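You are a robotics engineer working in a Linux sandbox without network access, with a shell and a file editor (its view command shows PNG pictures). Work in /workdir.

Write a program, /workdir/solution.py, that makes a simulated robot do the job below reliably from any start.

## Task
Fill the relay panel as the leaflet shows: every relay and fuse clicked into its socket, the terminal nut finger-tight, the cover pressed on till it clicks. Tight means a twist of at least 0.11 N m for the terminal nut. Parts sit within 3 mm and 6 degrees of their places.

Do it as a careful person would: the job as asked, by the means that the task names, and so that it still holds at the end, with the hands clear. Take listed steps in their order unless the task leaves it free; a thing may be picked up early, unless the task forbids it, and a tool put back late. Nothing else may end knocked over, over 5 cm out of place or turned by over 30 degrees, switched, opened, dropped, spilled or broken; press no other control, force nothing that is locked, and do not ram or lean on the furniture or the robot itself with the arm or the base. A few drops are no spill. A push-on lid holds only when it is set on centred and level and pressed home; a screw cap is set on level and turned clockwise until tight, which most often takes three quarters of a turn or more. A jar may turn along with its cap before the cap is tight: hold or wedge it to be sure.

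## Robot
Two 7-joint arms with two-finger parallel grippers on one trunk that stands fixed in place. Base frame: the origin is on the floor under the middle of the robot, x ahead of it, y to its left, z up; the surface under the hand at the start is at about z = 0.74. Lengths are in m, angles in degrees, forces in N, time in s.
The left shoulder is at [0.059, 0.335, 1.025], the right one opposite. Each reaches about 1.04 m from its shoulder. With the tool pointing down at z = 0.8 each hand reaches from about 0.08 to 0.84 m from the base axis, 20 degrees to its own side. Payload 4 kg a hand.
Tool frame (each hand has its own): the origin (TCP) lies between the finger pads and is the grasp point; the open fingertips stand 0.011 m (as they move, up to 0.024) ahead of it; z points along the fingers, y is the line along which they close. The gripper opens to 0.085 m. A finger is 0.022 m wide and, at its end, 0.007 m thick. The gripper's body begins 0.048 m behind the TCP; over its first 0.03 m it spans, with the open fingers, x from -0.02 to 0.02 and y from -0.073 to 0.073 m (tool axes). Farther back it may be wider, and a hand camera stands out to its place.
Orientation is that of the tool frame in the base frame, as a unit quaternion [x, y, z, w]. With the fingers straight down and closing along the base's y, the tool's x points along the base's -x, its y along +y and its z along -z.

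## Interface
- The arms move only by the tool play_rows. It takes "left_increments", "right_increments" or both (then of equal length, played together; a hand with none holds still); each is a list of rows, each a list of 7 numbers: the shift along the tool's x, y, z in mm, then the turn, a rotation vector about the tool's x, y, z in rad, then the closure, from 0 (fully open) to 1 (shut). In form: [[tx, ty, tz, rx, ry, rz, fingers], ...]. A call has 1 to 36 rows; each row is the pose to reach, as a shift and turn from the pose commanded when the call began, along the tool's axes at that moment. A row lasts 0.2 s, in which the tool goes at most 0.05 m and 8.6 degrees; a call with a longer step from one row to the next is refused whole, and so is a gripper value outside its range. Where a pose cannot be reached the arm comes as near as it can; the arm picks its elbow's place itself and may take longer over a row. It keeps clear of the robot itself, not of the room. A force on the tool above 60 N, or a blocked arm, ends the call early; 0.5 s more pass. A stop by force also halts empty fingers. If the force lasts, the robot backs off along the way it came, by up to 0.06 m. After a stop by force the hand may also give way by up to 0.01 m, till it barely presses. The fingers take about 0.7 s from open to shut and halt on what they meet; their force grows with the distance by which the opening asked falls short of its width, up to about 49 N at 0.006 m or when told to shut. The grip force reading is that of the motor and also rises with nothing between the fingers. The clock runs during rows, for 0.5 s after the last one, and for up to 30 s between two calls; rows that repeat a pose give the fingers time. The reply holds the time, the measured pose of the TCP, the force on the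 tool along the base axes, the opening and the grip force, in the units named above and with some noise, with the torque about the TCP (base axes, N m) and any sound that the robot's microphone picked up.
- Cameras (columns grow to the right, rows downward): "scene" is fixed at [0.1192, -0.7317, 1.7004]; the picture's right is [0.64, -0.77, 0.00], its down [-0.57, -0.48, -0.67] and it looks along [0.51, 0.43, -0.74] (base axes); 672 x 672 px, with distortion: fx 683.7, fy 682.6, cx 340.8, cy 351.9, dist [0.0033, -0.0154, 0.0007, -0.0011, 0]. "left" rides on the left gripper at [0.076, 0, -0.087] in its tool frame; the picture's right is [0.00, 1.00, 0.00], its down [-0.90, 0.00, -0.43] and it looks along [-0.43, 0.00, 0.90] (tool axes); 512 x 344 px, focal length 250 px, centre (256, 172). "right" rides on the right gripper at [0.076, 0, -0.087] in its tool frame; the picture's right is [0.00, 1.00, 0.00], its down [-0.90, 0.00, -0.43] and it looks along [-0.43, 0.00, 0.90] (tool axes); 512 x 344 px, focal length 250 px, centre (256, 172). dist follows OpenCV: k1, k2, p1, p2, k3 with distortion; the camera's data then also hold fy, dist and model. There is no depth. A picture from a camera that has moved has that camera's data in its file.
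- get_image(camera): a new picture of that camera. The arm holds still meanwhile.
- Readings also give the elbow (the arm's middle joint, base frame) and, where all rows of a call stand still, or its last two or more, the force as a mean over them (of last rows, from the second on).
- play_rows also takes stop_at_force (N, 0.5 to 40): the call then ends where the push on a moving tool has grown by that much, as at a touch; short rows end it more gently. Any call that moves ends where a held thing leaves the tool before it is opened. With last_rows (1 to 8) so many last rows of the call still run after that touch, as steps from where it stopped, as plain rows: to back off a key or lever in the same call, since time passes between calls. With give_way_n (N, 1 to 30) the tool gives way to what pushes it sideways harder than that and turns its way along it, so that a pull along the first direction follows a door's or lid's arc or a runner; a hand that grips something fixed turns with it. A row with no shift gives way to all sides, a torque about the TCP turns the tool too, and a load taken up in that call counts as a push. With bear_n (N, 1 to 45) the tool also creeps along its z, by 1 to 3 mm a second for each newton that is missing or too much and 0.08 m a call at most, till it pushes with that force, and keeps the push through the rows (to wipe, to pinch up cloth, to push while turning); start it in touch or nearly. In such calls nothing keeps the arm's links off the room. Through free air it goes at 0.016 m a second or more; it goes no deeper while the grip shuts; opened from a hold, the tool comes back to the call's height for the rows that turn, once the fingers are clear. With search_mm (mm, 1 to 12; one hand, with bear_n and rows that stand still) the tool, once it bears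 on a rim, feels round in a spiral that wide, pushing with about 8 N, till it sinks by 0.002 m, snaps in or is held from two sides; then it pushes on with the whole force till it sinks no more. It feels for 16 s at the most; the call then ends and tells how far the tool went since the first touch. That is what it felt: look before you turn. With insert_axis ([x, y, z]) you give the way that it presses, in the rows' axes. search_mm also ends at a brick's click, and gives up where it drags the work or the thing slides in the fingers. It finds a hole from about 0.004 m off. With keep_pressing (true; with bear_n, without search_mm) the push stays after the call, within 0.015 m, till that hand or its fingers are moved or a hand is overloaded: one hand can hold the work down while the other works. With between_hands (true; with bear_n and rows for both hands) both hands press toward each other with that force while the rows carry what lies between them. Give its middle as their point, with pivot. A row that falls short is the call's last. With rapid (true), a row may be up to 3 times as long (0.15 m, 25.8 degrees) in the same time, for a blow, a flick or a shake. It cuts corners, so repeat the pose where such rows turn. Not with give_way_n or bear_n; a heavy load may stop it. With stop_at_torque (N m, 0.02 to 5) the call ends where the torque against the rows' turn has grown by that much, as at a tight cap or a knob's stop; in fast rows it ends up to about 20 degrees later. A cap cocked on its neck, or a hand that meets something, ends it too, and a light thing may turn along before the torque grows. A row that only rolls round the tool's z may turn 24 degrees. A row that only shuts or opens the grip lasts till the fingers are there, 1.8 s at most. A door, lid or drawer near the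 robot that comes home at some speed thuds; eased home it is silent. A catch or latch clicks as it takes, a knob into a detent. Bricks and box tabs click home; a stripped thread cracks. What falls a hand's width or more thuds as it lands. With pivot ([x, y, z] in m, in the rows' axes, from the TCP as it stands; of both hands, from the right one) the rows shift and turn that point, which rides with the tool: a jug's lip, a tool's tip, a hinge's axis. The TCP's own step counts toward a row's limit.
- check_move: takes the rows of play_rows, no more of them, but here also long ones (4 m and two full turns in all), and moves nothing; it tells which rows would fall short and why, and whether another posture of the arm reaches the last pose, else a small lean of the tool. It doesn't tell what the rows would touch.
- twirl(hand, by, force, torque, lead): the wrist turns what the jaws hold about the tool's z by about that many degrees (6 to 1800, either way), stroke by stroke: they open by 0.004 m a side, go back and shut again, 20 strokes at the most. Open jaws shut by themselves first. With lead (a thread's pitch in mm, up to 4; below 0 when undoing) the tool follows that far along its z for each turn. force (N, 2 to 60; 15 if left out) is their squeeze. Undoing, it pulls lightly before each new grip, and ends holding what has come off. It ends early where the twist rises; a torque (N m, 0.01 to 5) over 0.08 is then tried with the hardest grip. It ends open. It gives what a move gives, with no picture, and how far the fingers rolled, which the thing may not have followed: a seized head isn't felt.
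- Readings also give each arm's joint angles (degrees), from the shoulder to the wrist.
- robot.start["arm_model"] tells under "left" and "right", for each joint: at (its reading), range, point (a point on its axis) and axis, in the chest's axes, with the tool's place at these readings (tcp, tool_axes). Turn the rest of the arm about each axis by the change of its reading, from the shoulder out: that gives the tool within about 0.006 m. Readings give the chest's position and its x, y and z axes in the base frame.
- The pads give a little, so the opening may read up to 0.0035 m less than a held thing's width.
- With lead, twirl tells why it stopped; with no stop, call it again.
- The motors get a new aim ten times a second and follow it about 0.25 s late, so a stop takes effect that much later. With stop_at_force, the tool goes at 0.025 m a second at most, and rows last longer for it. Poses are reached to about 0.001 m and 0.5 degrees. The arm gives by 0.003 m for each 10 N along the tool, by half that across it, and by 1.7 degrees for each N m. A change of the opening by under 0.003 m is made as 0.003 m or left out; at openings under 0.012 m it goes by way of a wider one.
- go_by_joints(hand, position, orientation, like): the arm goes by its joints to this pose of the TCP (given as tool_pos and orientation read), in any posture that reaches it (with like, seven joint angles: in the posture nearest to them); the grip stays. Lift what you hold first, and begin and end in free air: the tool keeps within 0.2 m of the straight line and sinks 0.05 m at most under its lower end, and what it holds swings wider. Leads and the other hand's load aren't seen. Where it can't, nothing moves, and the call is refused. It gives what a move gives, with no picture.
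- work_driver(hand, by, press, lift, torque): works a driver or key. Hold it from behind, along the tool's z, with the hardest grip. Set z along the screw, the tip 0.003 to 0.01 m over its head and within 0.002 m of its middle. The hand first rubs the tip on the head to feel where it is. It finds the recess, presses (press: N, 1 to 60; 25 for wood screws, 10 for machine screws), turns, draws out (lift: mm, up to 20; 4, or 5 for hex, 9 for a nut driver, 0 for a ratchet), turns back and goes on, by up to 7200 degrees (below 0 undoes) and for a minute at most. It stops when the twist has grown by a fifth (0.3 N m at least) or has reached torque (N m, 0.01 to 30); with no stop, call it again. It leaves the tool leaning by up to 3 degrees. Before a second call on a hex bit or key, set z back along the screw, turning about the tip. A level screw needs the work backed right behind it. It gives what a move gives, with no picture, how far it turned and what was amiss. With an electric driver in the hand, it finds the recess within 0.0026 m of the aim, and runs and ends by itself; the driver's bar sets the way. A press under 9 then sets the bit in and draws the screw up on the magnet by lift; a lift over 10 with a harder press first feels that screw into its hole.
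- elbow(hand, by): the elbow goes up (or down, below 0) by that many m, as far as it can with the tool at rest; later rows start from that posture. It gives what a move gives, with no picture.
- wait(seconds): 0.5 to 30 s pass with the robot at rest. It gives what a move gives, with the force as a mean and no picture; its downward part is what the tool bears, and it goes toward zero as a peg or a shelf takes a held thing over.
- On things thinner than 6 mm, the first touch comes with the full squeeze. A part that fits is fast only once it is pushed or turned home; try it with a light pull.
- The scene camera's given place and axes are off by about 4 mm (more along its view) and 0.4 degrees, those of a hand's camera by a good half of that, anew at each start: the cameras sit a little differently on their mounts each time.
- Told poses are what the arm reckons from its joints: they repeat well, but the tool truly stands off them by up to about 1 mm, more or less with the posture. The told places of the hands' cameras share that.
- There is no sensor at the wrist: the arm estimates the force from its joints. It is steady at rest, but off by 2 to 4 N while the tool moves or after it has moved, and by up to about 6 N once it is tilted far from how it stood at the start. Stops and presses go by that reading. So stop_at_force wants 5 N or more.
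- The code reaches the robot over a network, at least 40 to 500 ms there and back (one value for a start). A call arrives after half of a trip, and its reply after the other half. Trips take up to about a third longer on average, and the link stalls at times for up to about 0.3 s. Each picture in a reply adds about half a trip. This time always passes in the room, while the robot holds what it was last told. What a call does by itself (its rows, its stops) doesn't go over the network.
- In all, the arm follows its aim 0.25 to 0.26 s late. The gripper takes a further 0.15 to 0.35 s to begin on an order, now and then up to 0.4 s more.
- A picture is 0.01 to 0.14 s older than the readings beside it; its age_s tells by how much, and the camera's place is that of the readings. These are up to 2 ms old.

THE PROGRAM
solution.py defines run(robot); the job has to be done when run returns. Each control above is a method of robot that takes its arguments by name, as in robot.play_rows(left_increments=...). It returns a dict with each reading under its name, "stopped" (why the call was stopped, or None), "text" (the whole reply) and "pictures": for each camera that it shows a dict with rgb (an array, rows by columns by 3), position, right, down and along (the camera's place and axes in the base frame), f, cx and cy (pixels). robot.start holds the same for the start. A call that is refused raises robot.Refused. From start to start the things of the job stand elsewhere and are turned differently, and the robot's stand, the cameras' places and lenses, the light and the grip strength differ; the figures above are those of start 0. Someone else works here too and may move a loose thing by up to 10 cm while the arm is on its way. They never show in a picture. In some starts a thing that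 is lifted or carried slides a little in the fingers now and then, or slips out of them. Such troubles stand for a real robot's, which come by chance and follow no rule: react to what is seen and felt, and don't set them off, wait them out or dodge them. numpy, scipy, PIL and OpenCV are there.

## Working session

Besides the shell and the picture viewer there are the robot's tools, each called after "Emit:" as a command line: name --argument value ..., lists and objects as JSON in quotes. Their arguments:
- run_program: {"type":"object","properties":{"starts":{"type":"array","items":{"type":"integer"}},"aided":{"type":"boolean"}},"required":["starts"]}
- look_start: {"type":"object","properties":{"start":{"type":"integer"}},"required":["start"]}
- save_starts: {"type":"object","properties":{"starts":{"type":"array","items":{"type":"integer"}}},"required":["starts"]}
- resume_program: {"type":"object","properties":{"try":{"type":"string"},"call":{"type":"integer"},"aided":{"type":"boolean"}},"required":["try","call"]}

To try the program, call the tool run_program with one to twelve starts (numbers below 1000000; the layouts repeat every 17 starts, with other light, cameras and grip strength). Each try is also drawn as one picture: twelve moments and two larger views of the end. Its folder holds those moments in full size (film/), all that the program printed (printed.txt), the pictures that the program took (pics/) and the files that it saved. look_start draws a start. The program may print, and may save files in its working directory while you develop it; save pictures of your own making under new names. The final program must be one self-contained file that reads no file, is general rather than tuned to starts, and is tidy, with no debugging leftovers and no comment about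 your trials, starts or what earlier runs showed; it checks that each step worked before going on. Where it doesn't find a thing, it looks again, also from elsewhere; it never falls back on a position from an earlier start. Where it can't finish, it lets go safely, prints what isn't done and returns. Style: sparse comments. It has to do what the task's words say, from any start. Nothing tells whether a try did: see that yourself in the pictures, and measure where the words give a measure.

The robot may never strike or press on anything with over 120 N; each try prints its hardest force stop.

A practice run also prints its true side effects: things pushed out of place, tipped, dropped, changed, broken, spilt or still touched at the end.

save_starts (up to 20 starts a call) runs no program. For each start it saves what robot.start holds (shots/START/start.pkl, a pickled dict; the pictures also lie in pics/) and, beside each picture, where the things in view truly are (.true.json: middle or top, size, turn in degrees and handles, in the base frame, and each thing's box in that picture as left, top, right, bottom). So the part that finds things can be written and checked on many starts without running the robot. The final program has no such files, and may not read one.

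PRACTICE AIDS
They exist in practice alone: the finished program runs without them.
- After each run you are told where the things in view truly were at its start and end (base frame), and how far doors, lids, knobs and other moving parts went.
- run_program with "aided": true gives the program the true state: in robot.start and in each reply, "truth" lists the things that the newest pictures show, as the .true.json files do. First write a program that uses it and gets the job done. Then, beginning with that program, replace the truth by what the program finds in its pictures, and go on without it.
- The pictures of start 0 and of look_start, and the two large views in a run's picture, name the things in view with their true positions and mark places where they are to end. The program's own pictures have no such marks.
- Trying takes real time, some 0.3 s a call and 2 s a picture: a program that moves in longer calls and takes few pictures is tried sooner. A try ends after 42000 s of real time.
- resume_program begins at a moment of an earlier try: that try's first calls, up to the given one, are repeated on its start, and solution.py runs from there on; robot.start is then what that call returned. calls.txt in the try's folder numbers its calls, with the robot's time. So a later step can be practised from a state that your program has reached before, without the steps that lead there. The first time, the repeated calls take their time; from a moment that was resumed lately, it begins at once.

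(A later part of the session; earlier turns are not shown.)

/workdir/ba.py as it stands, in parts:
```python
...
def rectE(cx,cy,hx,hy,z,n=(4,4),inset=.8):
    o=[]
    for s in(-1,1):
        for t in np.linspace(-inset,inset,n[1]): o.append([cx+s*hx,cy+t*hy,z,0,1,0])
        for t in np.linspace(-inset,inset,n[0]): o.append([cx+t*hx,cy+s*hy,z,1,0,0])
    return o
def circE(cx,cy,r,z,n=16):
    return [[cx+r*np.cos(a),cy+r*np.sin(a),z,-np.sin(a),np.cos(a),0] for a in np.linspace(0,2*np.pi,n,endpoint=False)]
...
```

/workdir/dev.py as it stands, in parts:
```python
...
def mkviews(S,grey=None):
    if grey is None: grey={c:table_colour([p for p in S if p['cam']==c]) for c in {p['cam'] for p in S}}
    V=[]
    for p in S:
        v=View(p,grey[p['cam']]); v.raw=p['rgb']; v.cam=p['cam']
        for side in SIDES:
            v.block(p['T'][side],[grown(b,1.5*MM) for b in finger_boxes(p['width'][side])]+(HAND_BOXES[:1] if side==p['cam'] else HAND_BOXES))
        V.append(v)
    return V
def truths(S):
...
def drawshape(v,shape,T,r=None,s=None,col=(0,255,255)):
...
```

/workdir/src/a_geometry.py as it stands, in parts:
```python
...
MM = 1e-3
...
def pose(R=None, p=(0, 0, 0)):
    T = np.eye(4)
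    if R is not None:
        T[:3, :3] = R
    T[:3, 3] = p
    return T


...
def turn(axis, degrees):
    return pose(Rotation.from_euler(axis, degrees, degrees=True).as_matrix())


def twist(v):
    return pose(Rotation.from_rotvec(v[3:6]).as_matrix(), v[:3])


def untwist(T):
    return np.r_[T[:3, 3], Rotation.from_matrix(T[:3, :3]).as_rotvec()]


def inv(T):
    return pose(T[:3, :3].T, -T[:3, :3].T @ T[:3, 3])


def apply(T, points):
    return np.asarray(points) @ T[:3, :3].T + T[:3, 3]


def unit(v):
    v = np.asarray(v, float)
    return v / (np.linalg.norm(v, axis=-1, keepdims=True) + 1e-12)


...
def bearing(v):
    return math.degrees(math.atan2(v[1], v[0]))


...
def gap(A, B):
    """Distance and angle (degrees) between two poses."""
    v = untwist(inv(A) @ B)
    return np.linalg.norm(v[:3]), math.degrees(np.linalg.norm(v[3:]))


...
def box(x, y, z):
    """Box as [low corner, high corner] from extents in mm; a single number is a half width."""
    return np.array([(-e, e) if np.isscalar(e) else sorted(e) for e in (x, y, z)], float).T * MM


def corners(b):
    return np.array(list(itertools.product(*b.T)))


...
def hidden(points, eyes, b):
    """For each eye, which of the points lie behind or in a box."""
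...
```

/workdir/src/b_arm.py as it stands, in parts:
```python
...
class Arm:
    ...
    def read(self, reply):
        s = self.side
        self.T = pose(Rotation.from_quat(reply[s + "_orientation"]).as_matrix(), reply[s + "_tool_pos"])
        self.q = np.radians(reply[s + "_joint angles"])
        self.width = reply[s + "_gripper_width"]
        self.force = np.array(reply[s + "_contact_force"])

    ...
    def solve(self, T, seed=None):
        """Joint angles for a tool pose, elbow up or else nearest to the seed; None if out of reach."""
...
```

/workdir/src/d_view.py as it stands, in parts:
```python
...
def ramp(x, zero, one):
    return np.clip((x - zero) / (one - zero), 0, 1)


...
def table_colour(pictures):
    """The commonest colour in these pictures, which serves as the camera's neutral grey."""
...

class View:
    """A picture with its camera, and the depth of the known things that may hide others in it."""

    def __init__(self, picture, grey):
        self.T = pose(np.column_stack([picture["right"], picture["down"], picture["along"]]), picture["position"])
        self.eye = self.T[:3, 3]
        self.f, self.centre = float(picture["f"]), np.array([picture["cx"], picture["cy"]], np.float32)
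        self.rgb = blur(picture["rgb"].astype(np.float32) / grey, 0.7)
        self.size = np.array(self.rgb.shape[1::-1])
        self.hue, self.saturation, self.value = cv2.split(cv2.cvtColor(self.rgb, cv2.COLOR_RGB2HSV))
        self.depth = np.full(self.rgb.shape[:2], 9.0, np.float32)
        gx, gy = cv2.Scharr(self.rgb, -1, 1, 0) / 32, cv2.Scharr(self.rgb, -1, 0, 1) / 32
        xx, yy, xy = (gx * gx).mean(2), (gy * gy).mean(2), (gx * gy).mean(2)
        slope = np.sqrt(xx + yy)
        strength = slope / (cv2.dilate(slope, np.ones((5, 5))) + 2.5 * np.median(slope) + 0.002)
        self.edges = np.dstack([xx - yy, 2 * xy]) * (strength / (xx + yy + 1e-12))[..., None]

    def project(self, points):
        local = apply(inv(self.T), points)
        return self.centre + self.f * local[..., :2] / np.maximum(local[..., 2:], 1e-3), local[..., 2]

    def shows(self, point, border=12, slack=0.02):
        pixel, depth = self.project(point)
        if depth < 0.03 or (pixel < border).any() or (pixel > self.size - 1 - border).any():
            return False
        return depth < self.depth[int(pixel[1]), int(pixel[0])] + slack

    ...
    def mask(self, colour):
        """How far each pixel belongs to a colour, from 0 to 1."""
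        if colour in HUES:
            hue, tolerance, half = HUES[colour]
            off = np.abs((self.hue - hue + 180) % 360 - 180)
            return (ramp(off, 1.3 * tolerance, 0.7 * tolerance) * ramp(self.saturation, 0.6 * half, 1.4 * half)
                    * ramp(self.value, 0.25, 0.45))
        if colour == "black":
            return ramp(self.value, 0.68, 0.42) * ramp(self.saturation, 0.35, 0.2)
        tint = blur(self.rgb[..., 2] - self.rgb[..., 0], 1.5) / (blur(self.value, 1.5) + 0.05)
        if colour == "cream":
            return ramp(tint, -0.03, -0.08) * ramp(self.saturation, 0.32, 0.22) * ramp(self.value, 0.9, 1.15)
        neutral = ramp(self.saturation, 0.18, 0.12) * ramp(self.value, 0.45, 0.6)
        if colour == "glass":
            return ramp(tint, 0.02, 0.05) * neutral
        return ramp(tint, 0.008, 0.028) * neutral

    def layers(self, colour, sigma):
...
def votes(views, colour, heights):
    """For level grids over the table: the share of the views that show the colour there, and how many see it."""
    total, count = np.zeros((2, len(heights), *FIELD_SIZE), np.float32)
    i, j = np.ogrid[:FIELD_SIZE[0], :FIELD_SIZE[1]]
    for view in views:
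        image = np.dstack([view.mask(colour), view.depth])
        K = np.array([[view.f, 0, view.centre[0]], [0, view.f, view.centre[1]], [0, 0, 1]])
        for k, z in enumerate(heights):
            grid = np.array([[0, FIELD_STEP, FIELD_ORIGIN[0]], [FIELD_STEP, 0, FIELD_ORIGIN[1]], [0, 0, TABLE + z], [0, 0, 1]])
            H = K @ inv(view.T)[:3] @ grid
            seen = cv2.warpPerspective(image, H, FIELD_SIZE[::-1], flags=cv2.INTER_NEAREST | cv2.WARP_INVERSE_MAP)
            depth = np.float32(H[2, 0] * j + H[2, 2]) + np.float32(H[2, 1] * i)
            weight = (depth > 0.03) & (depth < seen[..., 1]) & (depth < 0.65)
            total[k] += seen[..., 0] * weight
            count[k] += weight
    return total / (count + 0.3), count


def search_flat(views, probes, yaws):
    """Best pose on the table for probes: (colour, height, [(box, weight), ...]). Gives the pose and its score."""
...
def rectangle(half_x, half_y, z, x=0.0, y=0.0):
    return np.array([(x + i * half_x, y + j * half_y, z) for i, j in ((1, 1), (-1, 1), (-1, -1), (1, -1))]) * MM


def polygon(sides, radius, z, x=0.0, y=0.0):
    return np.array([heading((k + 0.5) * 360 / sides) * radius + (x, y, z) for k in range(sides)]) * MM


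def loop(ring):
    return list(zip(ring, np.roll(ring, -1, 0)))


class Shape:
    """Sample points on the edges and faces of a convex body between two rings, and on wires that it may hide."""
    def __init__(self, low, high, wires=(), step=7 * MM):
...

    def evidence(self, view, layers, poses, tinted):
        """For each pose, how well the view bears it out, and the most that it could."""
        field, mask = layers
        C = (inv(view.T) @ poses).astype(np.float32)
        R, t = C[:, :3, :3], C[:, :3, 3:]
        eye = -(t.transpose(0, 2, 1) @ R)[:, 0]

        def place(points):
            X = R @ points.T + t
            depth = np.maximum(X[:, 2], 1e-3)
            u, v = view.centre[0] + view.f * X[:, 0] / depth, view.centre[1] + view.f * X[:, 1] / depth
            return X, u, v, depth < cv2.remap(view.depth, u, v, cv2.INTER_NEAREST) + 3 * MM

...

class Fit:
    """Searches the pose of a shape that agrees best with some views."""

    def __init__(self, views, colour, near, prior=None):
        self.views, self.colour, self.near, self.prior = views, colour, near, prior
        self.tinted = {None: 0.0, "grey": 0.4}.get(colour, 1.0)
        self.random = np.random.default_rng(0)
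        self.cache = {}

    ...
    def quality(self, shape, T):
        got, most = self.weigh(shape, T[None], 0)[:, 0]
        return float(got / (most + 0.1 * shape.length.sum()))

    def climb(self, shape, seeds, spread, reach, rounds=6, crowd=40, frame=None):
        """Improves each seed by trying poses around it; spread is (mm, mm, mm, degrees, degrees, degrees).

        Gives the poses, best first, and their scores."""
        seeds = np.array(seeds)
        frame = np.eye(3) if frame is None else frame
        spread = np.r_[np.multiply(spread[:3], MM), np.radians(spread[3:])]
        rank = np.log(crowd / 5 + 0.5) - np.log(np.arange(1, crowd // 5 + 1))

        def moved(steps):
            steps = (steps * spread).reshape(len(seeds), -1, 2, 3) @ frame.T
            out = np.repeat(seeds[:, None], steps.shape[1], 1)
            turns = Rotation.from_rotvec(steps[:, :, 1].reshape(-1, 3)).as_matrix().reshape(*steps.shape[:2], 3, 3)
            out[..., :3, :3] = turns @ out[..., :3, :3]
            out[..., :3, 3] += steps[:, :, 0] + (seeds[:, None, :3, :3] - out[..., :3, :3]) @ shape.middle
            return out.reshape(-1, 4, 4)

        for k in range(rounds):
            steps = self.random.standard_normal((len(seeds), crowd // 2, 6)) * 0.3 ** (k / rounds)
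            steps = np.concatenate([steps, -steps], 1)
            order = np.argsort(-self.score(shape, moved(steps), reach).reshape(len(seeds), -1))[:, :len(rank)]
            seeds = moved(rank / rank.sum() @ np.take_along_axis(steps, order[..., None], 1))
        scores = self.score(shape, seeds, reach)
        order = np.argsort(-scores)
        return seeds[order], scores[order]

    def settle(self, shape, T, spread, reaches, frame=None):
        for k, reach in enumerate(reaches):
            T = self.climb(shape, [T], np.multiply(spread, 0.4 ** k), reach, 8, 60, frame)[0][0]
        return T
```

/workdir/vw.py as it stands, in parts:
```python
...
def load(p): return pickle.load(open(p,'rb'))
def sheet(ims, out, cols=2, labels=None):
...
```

View /workdir/v/a.png

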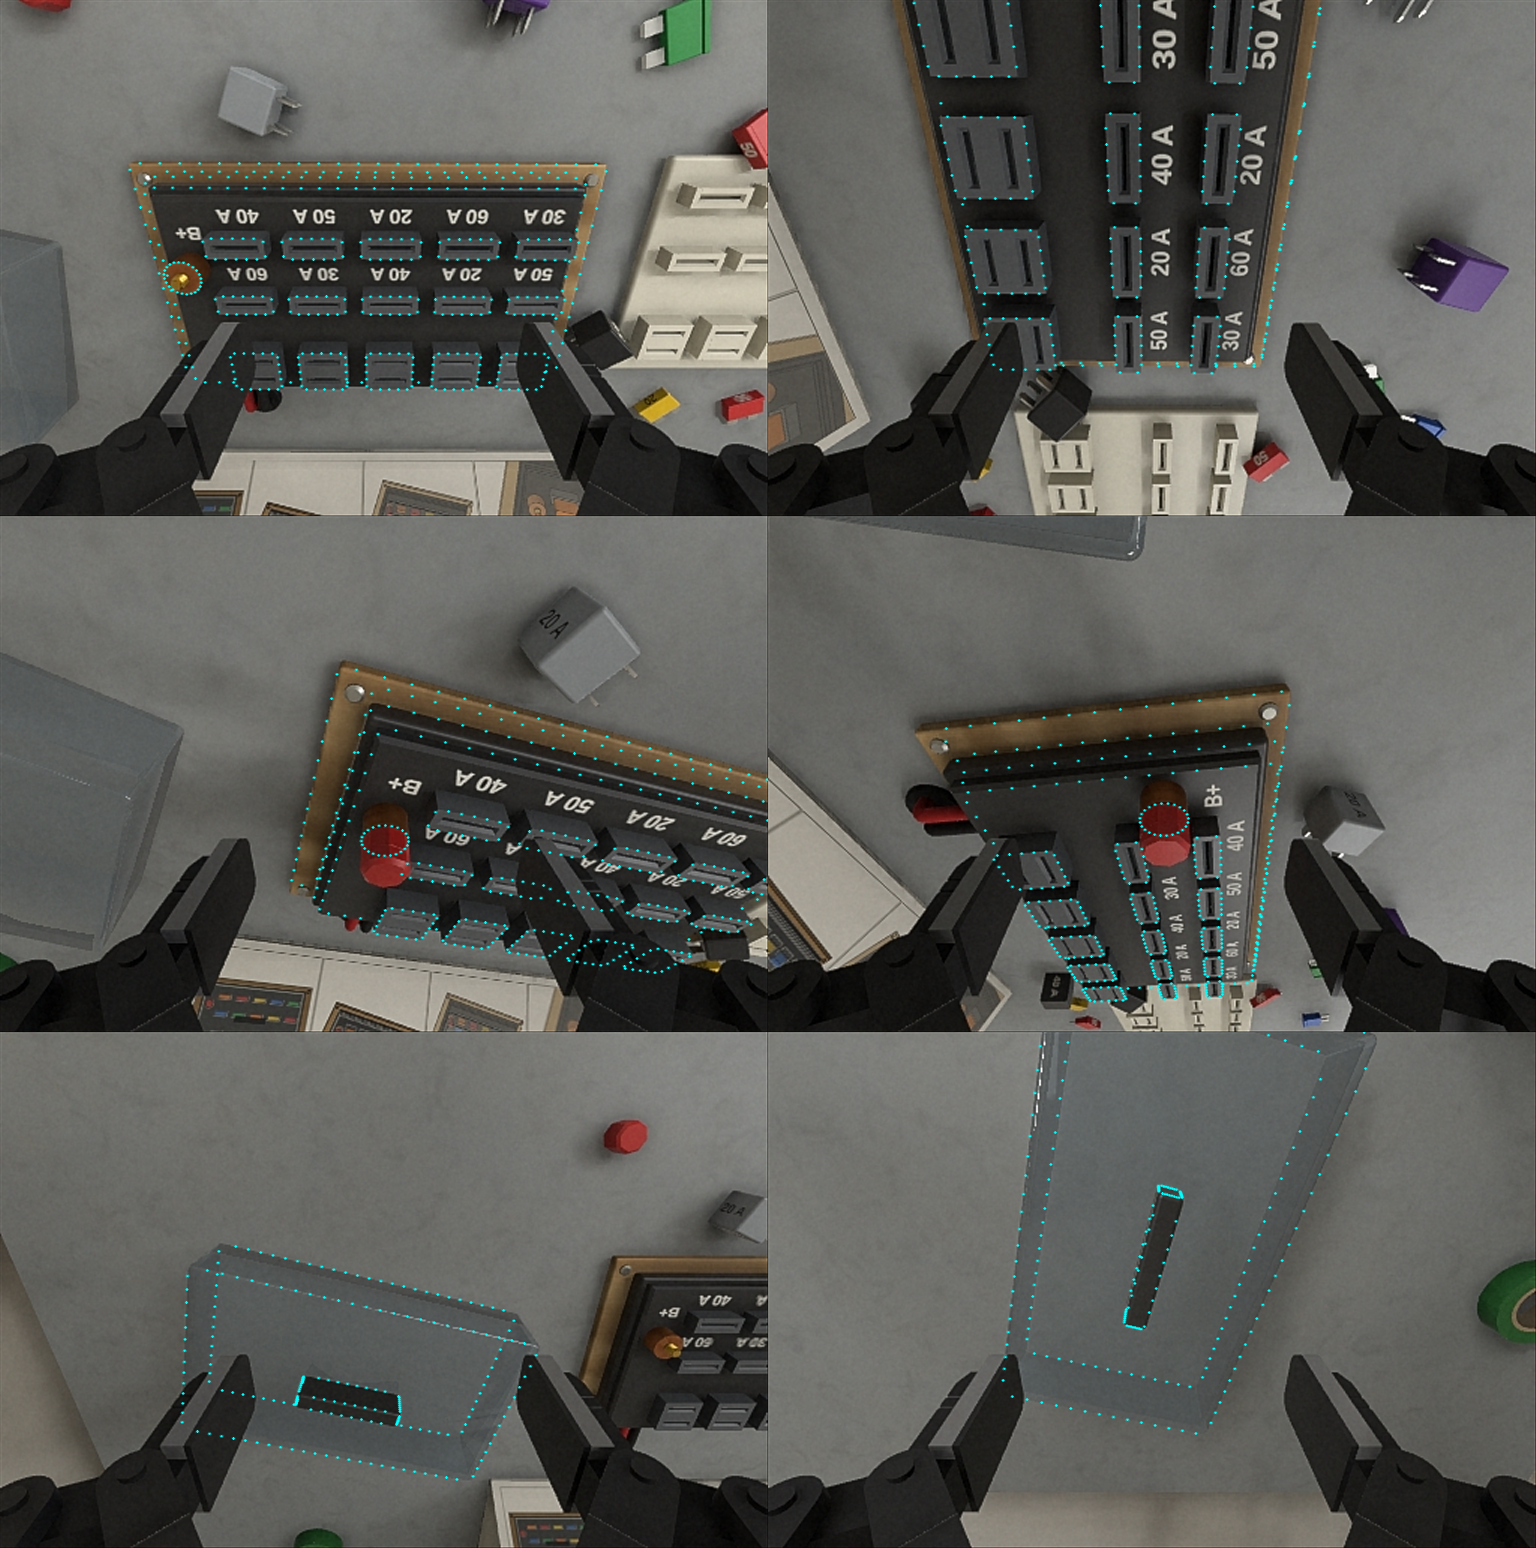

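```bash
cd /workdir && python - <<'E'
s=open('src/d_view.py').read()
s=s.replace('''        neutral = ramp(self.saturation, 0.18, 0.12) * ramp(self.value, 0.45, 0.6)
        if colour == "glass":
            return ramp(tint, 0.02, 0.05) * neutral
        return ramp(tint, 0.008, 0.028) * neutral
''','''        neutral = ramp(cv2.dilate(self.saturation, np.ones((5, 5))), 0.26, 0.18) * ramp(self.value, 0.45, 0.6)
        if colour == "glass":
            return ramp(tint, 0.02, 0.05) * neutral
        around = cv2.medianBlur(np.uint8(ramp(tint[::4, ::4], -0.01, 0.054) * 255), 31) / np.float32(4000) - 0.01
        return ramp(tint - cv2.resize(around, tint.shape[::-1]), 0.008, 0.028) * neutral
''')
open('src/d_view.py','w').write(s)
E
cat > src/e_things.py <<'E'


# ---------------------------------------------------------------- the things on the table

PITCH = 46
SOCKET_TOP = 43
# rows as the leaflet orders them: place across the panel (mm), and the parts from left to right
ROWS = [(54, "grey black purple black grey"), (0, "red yellow orange green blue"), (-39, "green blue yellow red orange")]
COLUMNS = [14 + PITCH * k for k in (2, 1, 0, -1, -2)]
STUD = (-20, -112)
SOCKET_SIZES = [(16, 16), (6.6, 17.6), (6.6, 17.6)]


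def socket_boxes(rows, columns, top):
    return [box((x - a, x + a), (y - b, y + b), (0, top)) for x, (a, b) in zip(rows, SOCKET_SIZES) for y in columns]


def top_wires(boxes):
    return [wire for b in boxes for wire in loop(corners(b)[[1, 3, 7, 5]])]


PANEL_SOCKETS = socket_boxes([x for x, _ in ROWS], COLUMNS, SOCKET_TOP)
PANEL_BOXES = [box(83, 150, (0, 8)), box(78, 133, (0, 23)), box(73, 128, (0, 32)), *PANEL_SOCKETS,
               box((STUD[0] - 10, STUD[0] + 10), (STUD[1] - 10, STUD[1] + 10), (0, 48))]
PANEL = Shape(rectangle(73, 128, 8), rectangle(73, 128, 32),
              top_wires([PANEL_BOXES[0], *PANEL_SOCKETS]) + loop(polygon(8, 11.5, 44, *STUD)), 14 * MM)
PANEL_PROBES = [("black", 0.032, [(box(70, 125, 0), 1)]),
                ("wood", 0.008, [(box(85, 152, 0), 5), (box(72, 130, 0), -3.6), (box(110, 175, 0), -2)])]

TRAY_BOXES = [box(85, 120, (0, 8)), *socket_boxes((48, -18, -62), PITCH * np.arange(-2, 3), 21)]
TRAY = Shape(rectangle(85, 120, 0), rectangle(85, 120, 7), top_wires(TRAY_BOXES[1:]), 14 * MM)
TRAY_PROBES = [("cream", 0.012, [(box(85, 120, 0), 4), (box(110, 145, 0), -4)])]

HANDLE = box(40, 6, (55, 77))
COVER_BOXES = [box(133.5, 78.5, (0, 55)), HANDLE]
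COVER = Shape(rectangle(40, 6, 55), rectangle(40, 6, 77),
              loop(rectangle(133.3, 78.3, 0)) + loop(rectangle(133.3, 78.3, 54.5)), 10 * MM)
COVER_PROBES = [("glass", 0.04, [(box(130, 76, 0), 2.5), (box(165, 110, 0), -2)]),
                ("black", 0.066, [(box(40, 6, 0), 1), (box(55, 22, 0), -1)])]

# the leaflet stands like a tent; its frame lies under the middle of its foot edge, x to the back
LEAFLET_SLOPE = 0.364
LEAFLET_FACE = turn("y", math.degrees(math.atan(LEAFLET_SLOPE)))
LEAFLET_SHEET = box((0, 25), 210, (0, 282))
LEAFLET = Shape(rectangle(1, 1, 0, 50), rectangle(1, 1, 2, 50), loop(apply(LEAFLET_FACE, corners(LEAFLET_SHEET)[[0, 1, 3, 2]])), 20 * MM)
LEAFLET_PROBES = [("cream", 0.004, [(box((2, 30), 208, 0), 1), (box((-30, -2), 208, 0), -1)]),
                  ("cream", 0.02, [(box((9, 30), 208, 0), 5), (box((9, 30), 270, 0), -5)])]


def best_views(views, point, count):
    """The views that show a point, nearest first."""
    return sorted((v for v in views if v.shows(point)), key=lambda v: np.linalg.norm(v.eye - point))[:count]


def find_flat(views, shape, colour, probes, yaws):
    """Finds a thing that stands level on the table; gives its pose and how well it shows."""
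    T, score = search_flat(views, probes, yaws)
    seeing = [v for v in views if sum(v.shows(p) for p in apply(T, shape.points[::6])) > len(shape.points) / 24]
    if not seeing:
        return T, 0.0
    fit = Fit(sorted(seeing, key=lambda v: np.linalg.norm(v.eye - T[:3, 3]))[:12], colour, T[:3, 3])
    T = fit.settle(shape, T, (6, 6, 0, 0, 0, 2.5), (4 * MM, 1.5 * MM, 0))
    return T, min(score, fit.quality(shape, T))
E
cat > t2.py <<'E'
from dev import *
o=[];res={}
for s in range(17):
    S=load(f'data/survey{s}.pkl'); V=mkviews(S); t=time.time(); r={}
    line=f'{s:2d}'
    for n,a in dict(panel=(PANEL,None,PANEL_PROBES,range(-30,31,3)),tray=(TRAY,None,TRAY_PROBES,range(-30,31,3)),cover=(COVER,'black',COVER_PROBES,range(0,180,4)),leaflet=(LEAFLET,None,LEAFLET_PROBES,range(-45,46,3))).items():
        T0,sc=search_flat(V,a[2],a[3]); T,q=find_flat(V,*a); r[n]=T
        line+=f' | {n[0]} {T[0,3]*1e3:.1f} {T[1,3]*1e3:.1f} {bearing(T[:3,0]):.1f} s{sc:.2f} q{q:.2f} d{gap(T0,T)[0]*1e3:.0f}'
    print(line,round(time.time()-t,1),[(t['centre'][:2],t['yaw']) for t in truths(S) if 'cover' in t['name'] or 'leaf' in t['name']]); res[s]=r
    if s in(3,5):
        for i in (2,3,13): o.append(drawshape(V[i],LEAFLET,r['leaflet']))
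pickle.dump(res,open('data/fix.pkl','wb'))
sheet(o,'v/a.png',3)
E
python t2.py
```

```text
 0 | p 614.0 -212.2 -0.4 s1.13 q0.25 d1 | t 611.7 99.2 -0.1 s1.08 q0.28 d4 | c 629.3 -577.5 75.4 s1.20 q0.11 d1 | l 801.6 -300.9 -0.5 s1.35 q0.24 d12 5.8 []
 1 | p 615.2 41.0 0.0 s1.07 q0.20 d2 | t 606.7 351.1 0.2 s1.04 q0.24 d2 | c 666.3 -294.5 91.2 s1.55 q0.06 d2 | l 806.7 -49.3 1.1 s1.44 q0.03 d5 5.3 []
 2 | p 610.5 -109.8 -0.2 s1.20 q0.22 d7 | t 613.8 178.9 -2.6 s1.08 q0.33 d3 | c 684.4 -426.9 78.2 s1.39 q0.02 d3 | l 1017.4 408.2 0.2 s1.25 q0.18 d13 5.1 []
 3 | p 612.2 -162.4 0.0 s1.06 q0.17 d5 | t 611.5 146.4 -0.0 s0.94 q0.11 d7 | c 656.1 -566.6 163.8 s1.22 q0.05 d3 | l 1008.5 404.9 -0.1 s1.16 q0.18 d7 4.8 []
 4 | p 610.4 -209.9 -0.3 s1.11 q0.16 d7 | t 609.9 99.6 0.0 s1.05 q0.22 d2 | c 549.1 -556.7 76.9 s1.58 q0.08 d6 | l 791.6 -241.6 3.9 s1.19 q0.38 d4 5.2 []
 5 | p 612.6 -7.5 0.0 s1.12 q0.26 d4 | t 609.9 299.9 -0.6 s1.11 q0.35 d2 | c 715.9 -404.3 137.3 s1.48 q0.07 d3 | l 1016.3 408.4 -0.0 s1.35 q0.17 d12 5.4 [([0.714, -0.407], -43.0), ([0.896, -0.012], -93.0)]
 6 | p 612.6 -109.4 -0.1 s1.13 q0.22 d1 | t 609.5 200.1 -0.2 s1.11 q0.40 d2 | c 579.9 -393.4 19.8 s1.54 q0.02 d4 | l 1019.2 414.9 0.0 s1.19 q0.11 d21 5.6 []
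 7 | p 611.1 -110.7 -0.3 s1.09 q0.15 d6 | t 607.6 198.8 0.0 s1.05 q0.21 d1 | c 518.1 -441.8 29.9 s1.50 q-0.03 d7 | l 1013.5 409.4 0.3 s1.25 q0.12 d13 5.5 [([0.517, -0.445], 30.0)]
 8 | p 611.1 -10.8 0.3 s1.07 q0.22 d3 | t 608.1 299.3 0.1 s0.93 q0.28 d0 | c 555.3 -301.6 35.6 s1.61 q0.04 d3 | l 1016.2 426.8 0.7 s1.08 q0.06 d30 5.3 []
 9 | p 612.2 -60.7 0.3 s1.06 q0.06 d5 | t 657.3 301.7 6.6 s1.01 q0.30 d1 | c 581.7 -482.2 23.0 s1.43 q-0.05 d6 | l 1018.7 386.0 -0.1 s1.09 q0.21 d19 5.4 [([0.58, -0.487], -158.0)]
10 | p 610.5 -112.2 -0.1 s1.12 q0.20 d6 | t 612.4 198.7 0.2 s1.07 q0.28 d5 | c 688.1 -546.2 -0.5 s1.38 q0.05 d5 | l 813.6 -115.2 -0.4 s1.20 q0.35 d2 5.6 []
11 | p 612.7 -10.4 0.4 s1.11 q0.26 d1 | t 609.7 301.1 0.1 s1.08 q0.51 d3 | c 559.5 -314.1 105.2 s1.62 q0.03 d5 | l 798.9 -68.8 -2.0 s1.41 q0.26 d5 5.2 []
12 | p 611.8 -209.1 0.4 s1.07 q0.14 d3 | t 600.4 79.9 -1.1 s0.97 q0.19 d1 | c 568.3 -546.1 136.8 s1.51 q-0.02 d3 | l 1010.7 403.8 0.1 s1.21 q0.16 d7 5.4 [([0.567, -0.545], 137.0)]
13 | p 661.5 -109.8 -0.1 s1.14 q0.19 d4 | t 657.7 198.4 0.1 s0.93 q0.20 d2 | c 647.3 -501.3 107.4 s1.57 q0.05 d3 | l 848.0 -137.1 5.3 s1.23 q0.23 d6 5.6 []
14 | p 613.6 -161.2 -0.1 s1.09 q0.23 d4 | t 610.9 151.5 0.5 s1.08 q0.30 d4 | c 609.0 -454.7 142.2 s1.60 q0.07 d5 | l 793.9 -161.3 3.2 s1.14 q0.36 d6 5.5 [([0.61, -0.459], -38.0)]
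15 | p 660.2 -9.8 0.2 s1.13 q0.19 d5 | t 657.6 298.5 0.0 s0.99 q0.24 d2 | c 551.9 -335.1 70.5 s1.56 q0.06 d2 | l 202.7 -619.4 -5.2 s1.28 q-0.08 d6 5.2 []
16 | p 662.7 -110.6 -0.2 s1.15 q0.21 d3 | t 659.9 200.2 0.0 s0.99 q0.38 d4 | c 832.8 -457.8 88.5 s1.28 q0.01 d12 | l 576.5 118.0 0.9 s1.04 q0.06 d5 5.2 []
```

View /workdir/v/a.png

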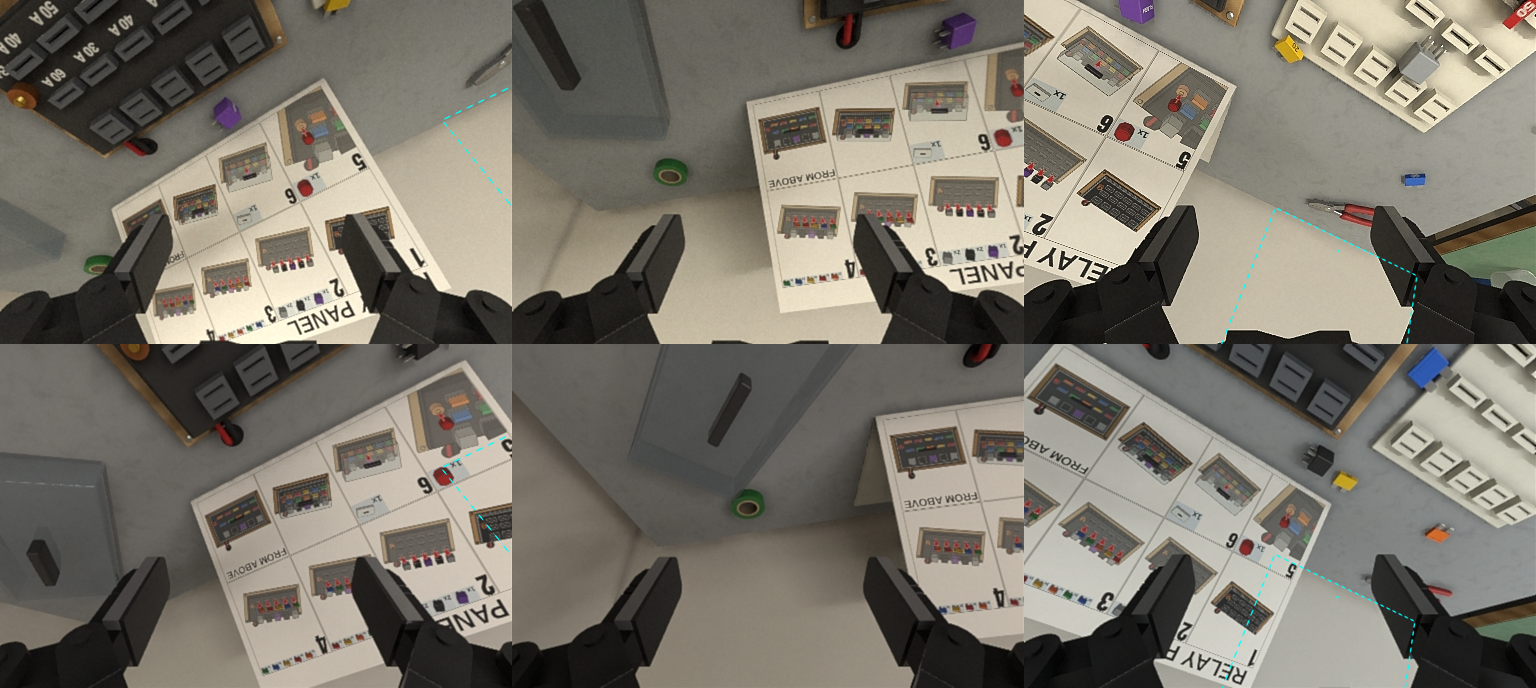

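```bash
cd /workdir && python - <<'E'
s=open('src/d_view.py').read()
s=s.replace('''    def __init__(self, picture, grey):
        self.T = pose(np.column_stack([picture["right"], picture["down"], picture["along"]]), picture["position"])
        self.eye = self.T[:3, 3]
''','''    def __init__(self, picture, camera):
        self.camera = camera
        self.told = pose(np.column_stack([picture["right"], picture["down"], picture["along"]]), picture["position"])
''').replace("/ grey, 0.7)","/ camera.grey, 0.7)")
s=s.replace('''    def project(self, points):''','''    @property
    def T(self):
        return self.told @ self.camera.mount

    @property
    def eye(self):
        return self.T[:3, 3]

    def project(self, points):''')
s=s.replace('''class View:''','''@dataclass(eq=False)
class Camera:
    grey: np.ndarray
    mount: np.ndarray = field(default_factory=pose)


class View:''')
s=s.replace('''    """For level grids over the table: the share of the views that show the colour there, and how many see it."""''','''    """For level grids over the table: how far the views show the colour there (up to 0.5) or another (-0.5)."""''')
s=s.replace("total[k] += seen[..., 0] * weight","total[k] += (seen[..., 0] - 0.5) * weight").replace("return total / (count + 0.3), count","return total / (count + 0.5), count")
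a=s.index("    def evidence("); b=s.index("class Fit")
s=s[:a]+'''    def outline(self, view, poses):
        """The edge samples for each pose: camera place, pixel, image normal, weight, and side of the body (or 0)."""
        C = (inv(view.T) @ poses).astype(np.float32)
        R, t = C[:, :3, :3], C[:, :3, 3:]
        eye = -(t.transpose(0, 2, 1) @ R)[:, 0]
        X = R @ self.points.T + t
        u, v, free = view.place(X)
        one, two = (eye @ n.T > (n * self.points).sum(1) for n in (self.one, self.two))
        front = one | two
        if self.wire.any():
            front[:, self.wire] = ~hidden(self.points[self.wire], eye, self.core)
        normal = np.cross(X, R @ self.along.T, axis=1)
        size = np.hypot(normal[:, 0], normal[:, 1]) + 1e-9
        weight = self.length.T * (front & free) * np.minimum(size / np.maximum(X[:, 2], 1e-3), 1)
        return X, u, v, normal[:, 0] / size, normal[:, 1] / size, weight, one.astype(np.float32) - two

    def evidence(self, view, layers, poses, tinted):
        """For each pose, how well the view bears it out, and the most that it could."""
        edges, mask = layers
        _, u, v, nx, ny, weight, rim = self.outline(view, poses)
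        seen = cv2.remap(edges, u, v, cv2.INTER_LINEAR)
        score = seen[..., 0] * (nx * nx - ny * ny) + seen[..., 1] * 2 * nx * ny - 0.2
        score += tinted * (rim * (seen[..., 2] * nx + seen[..., 3] * ny) - 0.2 * np.abs(rim))
        got, most = (weight * score).sum(1), (weight * (1 + tinted * np.abs(rim))).sum(1) * 0.8
        C = (inv(view.T) @ poses).astype(np.float32)
        u, v, free = view.place(C[:, :3, :3] @ self.inner.T + C[:, :3, 3:])
        share = 0.3 * tinted * self.length[~self.wire].sum() / len(self.inner)
        got += share * (free * (cv2.remap(mask, u, v, cv2.INTER_LINEAR) - 0.5)).sum(1)
        return got, most + 0.5 * share * free.sum(1)

    def matches(self, view, T, radius):
        """Picture edges near the samples: the samples' camera places, pixels per metre there, offsets and weights."""
        X, u, v, nx, ny, weight, _ = (a[0] for a in self.outline(view, T[None]))
        steps = np.linspace(-1, 1, 2 * math.ceil(3 * radius) + 3, dtype=np.float32) * (radius + 0.4)
        seen = cv2.remap(view.edges, u[:, None] + nx[:, None] * steps, v[:, None] + ny[:, None] * steps, cv2.INTER_CUBIC)
        line = seen[..., 0] * (nx * nx - ny * ny)[:, None] + seen[..., 1] * (2 * nx * ny)[:, None]
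        before, here, after = line[:, :-2], line[:, 1:-1], line[:, 2:]
        merit = here * (here > before) * (here >= after) * np.exp(-(steps[1:-1] / radius) ** 2)
        at = np.arange(len(u)), merit.argmax(1)
        bend = np.minimum(before[at] - 2 * here[at] + after[at], -1e-6)
        offset = steps[1:-1][at[1]] + (steps[1] - steps[0]) * 0.5 * (before[at] - after[at]) / bend
        good = (weight > 0) & (merit[at] > 0.15)
        X, nx, ny = X.T[good], nx[good], ny[good]
        slope = np.column_stack([nx, ny, -(nx * X[:, 0] + ny * X[:, 1]) / X[:, 2]]) * view.f / X[:, 2:]
        return X, slope, offset[good], (weight / self.length[:, 0] * here[at] ** 2)[good]


def sigmas(spread):
    return np.r_[np.multiply(spread[:3], MM), np.radians(spread[3:])]


def adjust(views, shapes, poses, spread, radii, cameras=(), frame=np.eye(3)):
    """Moves shapes, and the mounts of these cameras, till the shapes' edges lie on the pictures' edges.

    The spread (three mm, three degrees, along the frame's axes) tells how far a shape may be off."""
    poses = list(poses)
    scale = np.r_[np.tile(sigmas(spread), len(shapes)), np.tile(sigmas((2, 2, 2, 0.3, 0.3, 0.3)), len(cameras))]
    total = np.zeros(len(scale))
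    for radius in radii:
        normal, pull = np.eye(len(scale)), -total
        for view, (k, shape) in itertools.product(views, enumerate(shapes)):
            X, slope, offset, weight = shape.matches(view, poses[k], radius)
            J = np.zeros((len(X), len(scale)))
            arm, way = apply(view.T, X) - apply(poses[k], shape.middle), slope @ view.T[:3, :3].T
            J[:, 6 * k:6 * k + 6] = np.c_[way @ frame, np.cross(arm, way) @ frame]
            if view.camera in cameras:
                at = 6 * (len(shapes) + cameras.index(view.camera))
                J[:, at:at + 6] = -np.c_[slope, np.cross(X, slope)]
            weighted = (J * scale).T * (weight / (1 + (2 * offset / radius) ** 2))
            normal, pull = normal + weighted @ (J * scale), pull + weighted @ offset
        step = np.linalg.solve(normal, pull)
        total += step
        steps = (step * scale).reshape(-1, 6)
        for k, shape in enumerate(shapes):
            about = pose(frame, apply(poses[k], shape.middle))
            poses[k] = about @ twist(steps[k]) @ inv(about) @ poses[k]
        for camera, v in zip(cameras, steps[len(shapes):]):
            camera.mount = camera.mount @ twist(v)
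    return poses


'''+s[b:]
s=s.replace('''    def shows(self''','''    def place(self, X):
        """Pixels of camera-frame points (poses by 3 by points), and whether nothing known hides them."""
        depth = np.maximum(X[:, 2], 1e-3)
        u, v = self.centre[0] + self.f * X[:, 0] / depth, self.centre[1] + self.f * X[:, 1] / depth
        return u, v, depth < cv2.remap(self.depth, u, v, cv2.INTER_NEAREST) + 3 * MM

    def shows(self''')
s=s.replace("        spread = np.r_[np.multiply(spread[:3], MM), np.radians(spread[3:])]\n","        spread = sigmas(spread)\n")
open('src/d_view.py','w').write(s)
s=open('dev.py').read()
s=s.replace("grey={c:table_colour([p for p in S if p['cam']==c])","grey={c:Camera(table_colour([p for p in S if p['cam']==c]))")
open('dev.py','w').write(s)
E
cat > t2.py <<'E'
from dev import *
o=[];res={}
for s in range(17):
    S=load(f'data/survey{s}.pkl'); V=mkviews(S); t=time.time(); r={}
    line=f'{s:2d}'
    P0,sp=search_flat(V,PANEL_PROBES,range(-30,31,2)); T0,st=search_flat(V,TRAY_PROBES,range(-30,31,2))
    cams=[V[0].camera,V[-1].camera]
    P,T=adjust(V,[PANEL,TRAY],[P0,T0],(5,5,0,0,0,2),(6,6,5,5,4,4,3,3,2,2,2,1.5,1.5,1.5),cams)
    for n,A,A0,sh,sc in (('p',P,P0,PANEL,sp),('t',T,T0,TRAY,st)):
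        q=Fit(V,None,A[:3,3]).quality(sh,A)
        line+=f' | {n[0]} {A[0,3]*1e3:.1f} {A[1,3]*1e3:.1f} {bearing(A[:3,0]):.1f} s{sc:.2f} q{q:.2f} d{gap(A0,A)[0]*1e3:.0f}'
    print(line,*[(untwist(c.mount)*1e3).round(1) for c in cams],round(time.time()-t,1))
E
python t2.py
```

```text
 0 | p 613.1 -210.9 0.0 s0.92 q0.31 d1 | t 610.1 99.4 0.1 s1.08 q0.50 d3 [-0.9 -1.7  0.6  0.4  4.  -5.1] [ 0.8 -1.5  0.  -1.5  2.6  1.7] 1.5
 1 | p 612.4 40.4 0.1 s0.86 q0.36 d5 | t 609.7 350.7 0.0 s1.03 q0.42 d3 [ 1.3 -1.4 -2.3  0.9  2.3 -4.2] [-1.8  1.5  1.9  2.6 -5.2 -0.2] 1.3
 2 | p 612.7 -109.6 -0.0 s0.98 q0.32 d4 | t 615.1 178.8 -2.5 s1.05 q0.51 d4 [ 0.2  1.7 -4.9  1.6 -2.4  2.9] [-1.4  0.2  0.6 -1.1  0.9 -4.6] 1.3
 3 | p 612.8 -161.3 0.1 s0.85 q0.31 d4 | t 609.6 149.7 0.1 s0.92 q0.48 d5 [-0.3 -2.6 -4.  -8.3  2.  -1.5] [-1.4  3.3 -2.5 -4.  -2.8 -0.7] 1.3
 4 | p 612.4 -209.1 0.0 s0.90 q0.35 d5 | t 609.9 100.6 0.0 s1.04 q0.54 d3 [ 1.   1.7 -1.  -4.9  1.1  1. ] [-0.3  4.   2.   0.9 -0.3 -0.4] 1.4
 5 | p 612.9 -9.2 0.1 s0.90 q0.37 d5 | t 610.0 300.9 0.0 s1.11 q0.48 d3 [ 0.3  0.3  6.  -1.  -4.1  2.9] [-1.   1.4  1.  -1.3  0.7 -0.8] 1.3
 6 | p 611.4 -110.1 -0.1 s0.92 q0.33 d3 | t 609.4 200.3 -0.1 s1.10 q0.50 d1 [-1.2  1.6 -2.  -0.8 -2.  -0. ] [ 0.4  1.  -0.2  1.6  1.7  3.6] 1.3
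 7 | p 612.9 -109.6 -0.1 s0.88 q0.28 d4 | t 610.5 201.1 0.0 s1.03 q0.51 d3 [ 2.2  1.2 -2.1 -1.8 -1.8 -1.6] [-1.6  0.5  0.7 -6.8 -1.6 -0.3] 1.3
 8 | p 611.9 -9.7 -0.0 s0.86 q0.33 d2 | t 609.3 300.8 0.0 s0.93 q0.42 d2 [-1.1  0.4 -4.3 -2.6  0.3 -3.9] [0.4 1.9 0.3 0.8 2.7 2.1] 1.3
 9 | p 613.3 -59.9 0.4 s0.85 q0.26 d4 | t 659.7 300.1 6.5 s0.99 q0.40 d4 [ 2.4  4.2  1.1 -2.8  0.4 -3.9] [-0.3 -0.3  1.7 -1.1 -6.9  1. ] 1.4
10 | p 612.6 -110.4 0.0 s0.91 q0.35 d5 | t 609.8 199.7 0.1 s1.07 q0.51 d2 [ 1.7 -0.1  1.1 -4.1  4.8 -2.1] [ 0.9 -0.1  5.3  0.3  4.5  3.3] 1.3
11 | p 611.7 -9.4 -0.1 s0.90 q0.36 d2 | t 609.6 300.7 -0.0 s1.08 q0.47 d2 [ 1.  -0.4 -5.2 -1.2 -2.4  1.7] [ 0.5 -1.3  1.  -1.5 -2.1  1.1] 1.3
12 | p 612.2 -209.0 0.0 s0.85 q0.30 d2 | t 601.2 80.2 -1.5 s0.96 q0.51 d2 [ 4.2 -0.9 -1.7 -1.5 -1.9  2.8] [ 0.8  2.4 -2.1 -1.9 -5.4 -5.2] 1.3
13 | p 662.2 -109.6 -0.1 s0.93 q0.36 d3 | t 660.2 200.6 -0.0 s0.92 q0.50 d4 [ 0.   1.3 -1.2 -1.7  1.6 -2.5] [-2.1  1.6 -3.6 -5.  -0.9  3.3] 1.4
14 | p 613.0 -160.2 -0.1 s0.88 q0.37 d4 | t 610.2 150.3 0.1 s1.06 q0.59 d3 [ 2.1  1.1 -4.9 -3.8  0.8 -2.2] [-1.5 -0.5 -0.   2.9  1.6 -1.2] 1.3
15 | p 662.7 -8.8 0.0 s0.92 q0.34 d3 | t 660.3 301.0 0.0 s0.98 q0.42 d5 [2.6 1.3 1.6 2.5 0.5 0.2] [ 2.3  0.6 -0.8 -5.2  0.9  1.7] 1.3
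16 | p 660.9 -110.1 -0.2 s0.93 q0.34 d5 | t 659.5 200.1 -0.1 s0.98 q0.49 d3 [ 0.8  0.8 -3.9 -4.2  1.5 -0. ] [-0.1  0.4  2.6  0.2 -1.5  1.6] 1.3
```

```bash
cd /workdir && cat > t1.py <<'E'
from dev import *
# per-edge refit of the panel model over all layouts
import collections
def wire(a,b): return Shape(rectangle(76,131,0),rectangle(76,131,22),[(np.array(a)*MM,np.array(b)*MM)],3*MM)
data=[]
for s in range(17):
    S=load(f'data/survey{s}.pkl'); V=mkviews(S)
    P0,sp=search_flat(V,PANEL_PROBES,[0]); T0,st=search_flat(V,TRAY_PROBES,range(-8,9,2))
    P,T=adjust(V,[PANEL,TRAY],[P0,T0],(5,5,0,0,0,2),(6,6,5,5,4,4,3,3,2,2,2,1.5,1.5,1.5),[V[0].camera,V[-1].camera])
    data.append((V,P))
# edge-energy sections: across x (averaged along y) and across y (averaged along x)
out=[]
for axis,c in ((0,-80),(0,80),(1,-138),(1,138)):
    a=np.arange(c-22,c+22,.25); z=np.arange(48,-4,-.25); tot=np.zeros((len(z),len(a))); cnt=tot.copy()+1e-3
    for V,P in data[::2]:
        for v in V:
            if np.linalg.norm(v.eye-P[:3,3])>.42: continue
            eye=apply(inv(P),v.eye)
            if eye[axis]*np.sign(c)<abs(c)*MM-.04: continue
            for w in (np.arange(-55,110,22) if axis==0 else np.arange(-55,60,22)):
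                A,Z=np.meshgrid(a,z); X=np.dstack([A,A*0+w,Z] if axis==0 else [A*0+w,A,Z])*MM
                if not v.shows(apply(P,X[100,88]),25): continue
                U,d=v.project(apply(P,X)); U=U.astype(np.float32)
                t=v.project(apply(P,X[100,88]+np.eye(3)[1-axis]*.001))[0]-U[100,88]; n=unit(t[::-1]*(1,-1))
                e=cv2.remap(v.edges,U[...,0],U[...,1],1); tot+=e[...,0]*(n[0]**2-n[1]**2)+e[...,1]*2*n[0]*n[1]; cnt+=1
    im=cv2.applyColorMap(np.uint8(np.clip(tot/cnt*400,0,255)),cv2.COLORMAP_JET)[...,::-1]; im=cv2.resize(im,None,fx=2,fy=2)
    for x in range(int(a[0])//5*5+5,int(a[-1]),5): cv2.putText(im,str(abs(x)),(int((x-a[0])*8)-8,412),0,.3,(255,255,255)); cv2.line(im,(int((x-a[0])*8),0),(int((x-a[0])*8),400),(90,90,90))
    for h in range(0,48,8): cv2.line(im,(0,(48-h)*8),(400,(48-h)*8),(90,90,90)); cv2.putText(im,str(h),(0,(48-h)*8),0,.3,(255,255,255))
    out.append(im)
sheet(out,'v/a.png',4,['front','back','right','left'])
E
python t1.py
```

```text
(no output)
```

View /workdir/v/a.png

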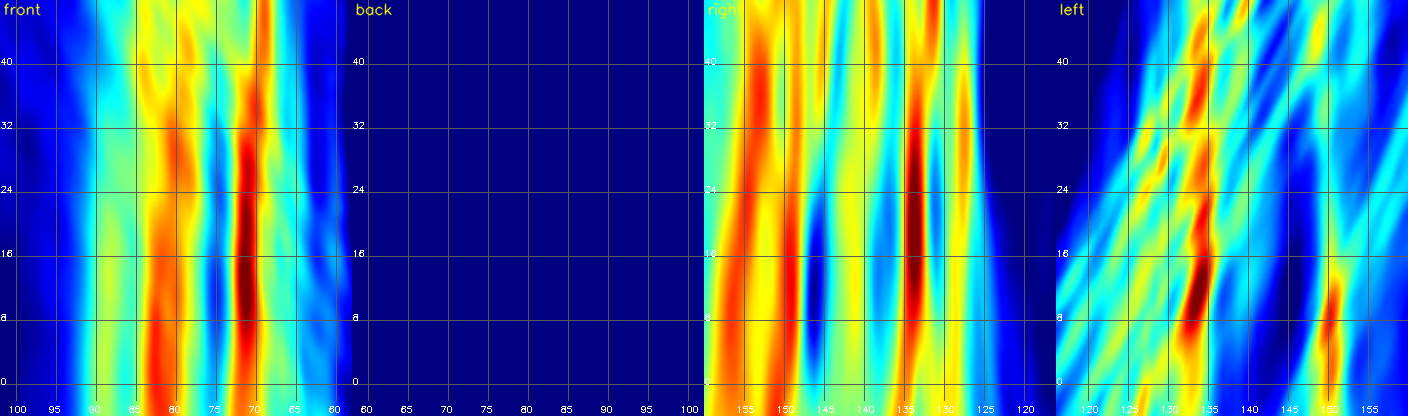

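```bash
cd /workdir && cat > t1.py <<'E'
from ba import *
A=load('runs/003_start0/shots.pkl'); B=load('runs/005_start0/shots.pkl'); C=load('data/survey0.pkl')
def panel(d):
    E=rectE(0,0,d['wx'],d['wy'],d['wz'],(14,24),.95); Bx=[((-90,-150,0),(90,150,d['wz'])),((d['cx']-d['hx'],d['cy']-d['hy'],0),(d['cx']+d['hx'],d['cy']+d['hy'],d['hz'])),((d['cx']-d['bx'],d['cy']-d['by'],0),(d['cx']+d['bx'],d['cy']+d['by'],d['bz']))]
    E+=rectE(d['cx'],d['cy'],d['hx'],d['hy'],d['hz'],(14,24),.95)
    E+=rectE(d['cx'],d['cy'],d['bx'],d['by'],d['bz'],(14,24),.95)
    E+=rectE(d['cx'],d['cy'],d['bx'],d['by'],d['wz'],(14,24),.95)
    for k in range(5):
        y=d['y0']+(2-k)*46
        for x in(d['x1'],d['x2']):
            E+=rectE(x,y,6.6,17.6,43,(2,5),.7); Bx.append(((x-6.6,y-17.6,0),(x+6.6,y+17.6,43)))
        x=d['x3'];E+=rectE(x,y,16,16,43,(5,5)); Bx.append(((x-16,y-16,0),(x+16,y+16,43)))
    E+=circE(d['sx'],d['sy'],11,d['bossz'],24)
    return E,Bx
d0=dict(X=620.5,Y=-210.5,Z=740,A=-.1,wx=90,wy=150,wz=8,sx=-27.5,sy=-112,bossz=44,cx=0,cy=0,hx=73,hy=128,hz=32,bx=78.5,by=133.5,bz=23,y0=14,x1=-46.5,x2=-7.5,x3=46.5)
d,o=fit([A[i] for i in range(10)]+[B[i] for i in (29,30,31)],panel,d0,iters=(2.5,2,1.5),draw=[4,6,11,12])
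for s,y in((3,-160),(10,-110),(14,-160)):
    S=load(f'data/survey{s}.pkl')
    d,o2=fit([S[i] for i in (0,1,2,5,6,9,10,12,13,17,21)],panel,dict(d0,Y=y),iters=(4,3,2,1.5),draw=[2,4],fixed=('Z','hz','bz','wz','bossz'))
sheet(o+o2,'v/a.png',2)
E
python t1.py
```

```text
r 1.5 n 4366 med 0.151
{'X': 620.61, 'Y': -210.53, 'Z': 739.71, 'A': -0.11, 'wx': 90.04, 'wy': 149.68, 'wz': 7.81, 'sx': -27.93, 'sy': -112.18, 'bossz': 44.26, 'cx': 0.16, 'cy': -0.26, 'hx': 74.22, 'hy': 129.12, 'hz': 27.89, 'bx': 78.24, 'by': 133.32, 'bz': 20.98, 'y0': 13.71, 'x1': -46.84, 'x2': -7.91, 'x3': 46.11}
he [[-1.  -0.8  1.1  4.7  4.3 -1.9 -0.  -0.1]]
r 1.5 n 2960 med 0.2
{'X': 619.82, 'Y': -160.96, 'Z': 740.0, 'A': -0.02, 'wx': 89.59, 'wy': 148.87, 'wz': 8.0, 'sx': -27.98, 'sy': -112.03, 'bossz': 44.0, 'cx': -0.95, 'cy': 0.06, 'hx': 73.91, 'hy': 127.27, 'hz': 32.0, 'bx': 77.48, 'by': 132.2, 'bz': 23.0, 'y0': 13.57, 'x1': -46.95, 'x2': -7.95, 'x3': 45.88}
he [[-1.4  2.3 -1.7  1.4 -3.7  1.6 -0.3 -3. ]
 [ 0.3 -3.1 -2.3 -8.2 -0.5  1.7 -0.4 -0.6]]
r 1.5 n 2902 med 0.189
{'X': 616.26, 'Y': -109.93, 'Z': 740.0, 'A': 0.1, 'wx': 86.63, 'wy': 149.31, 'wz': 8.0, 'sx': -24.65, 'sy': -112.11, 'bossz': 44.0, 'cx': 2.5, 'cy': -0.2, 'hx': 73.91, 'hy': 127.74, 'hz': 32.0, 'bx': 77.7, 'by': 132.5, 'bz': 23.0, 'y0': 13.54, 'x1': -43.76, 'x2': -4.65, 'x3': 49.49}
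he [[-0.2  1.2  6.3  7.2  5.4  4.  -1.4 -4.7]
 [ 1.7 -0.6  1.6 -3.4  2.8 -2.4 -0.7  1.3]]
r 1.5 n 2999 med 0.248
{'X': 619.59, 'Y': -159.29, 'Z': 740.0, 'A': -0.08, 'wx': 89.37, 'wy': 148.42, 'wz': 8.0, 'sx': -28.0, 'sy': -112.09, 'bossz': 44.0, 'cx': -0.73, 'cy': -0.47, 'hx': 73.13, 'hy': 127.38, 'hz': 32.0, 'bx': 76.89, 'by': 131.8, 'bz': 23.0, 'y0': 13.18, 'x1': -46.9, 'x2': -8.0, 'x3': 45.67}
he [[-1.5 -0.7  0.   5.1  0.1  0.6  0.5 -0.4]
 [ 1.9 -1.3 -3.  -7.4  0.6 -2.  -0.1  1.1]]
```

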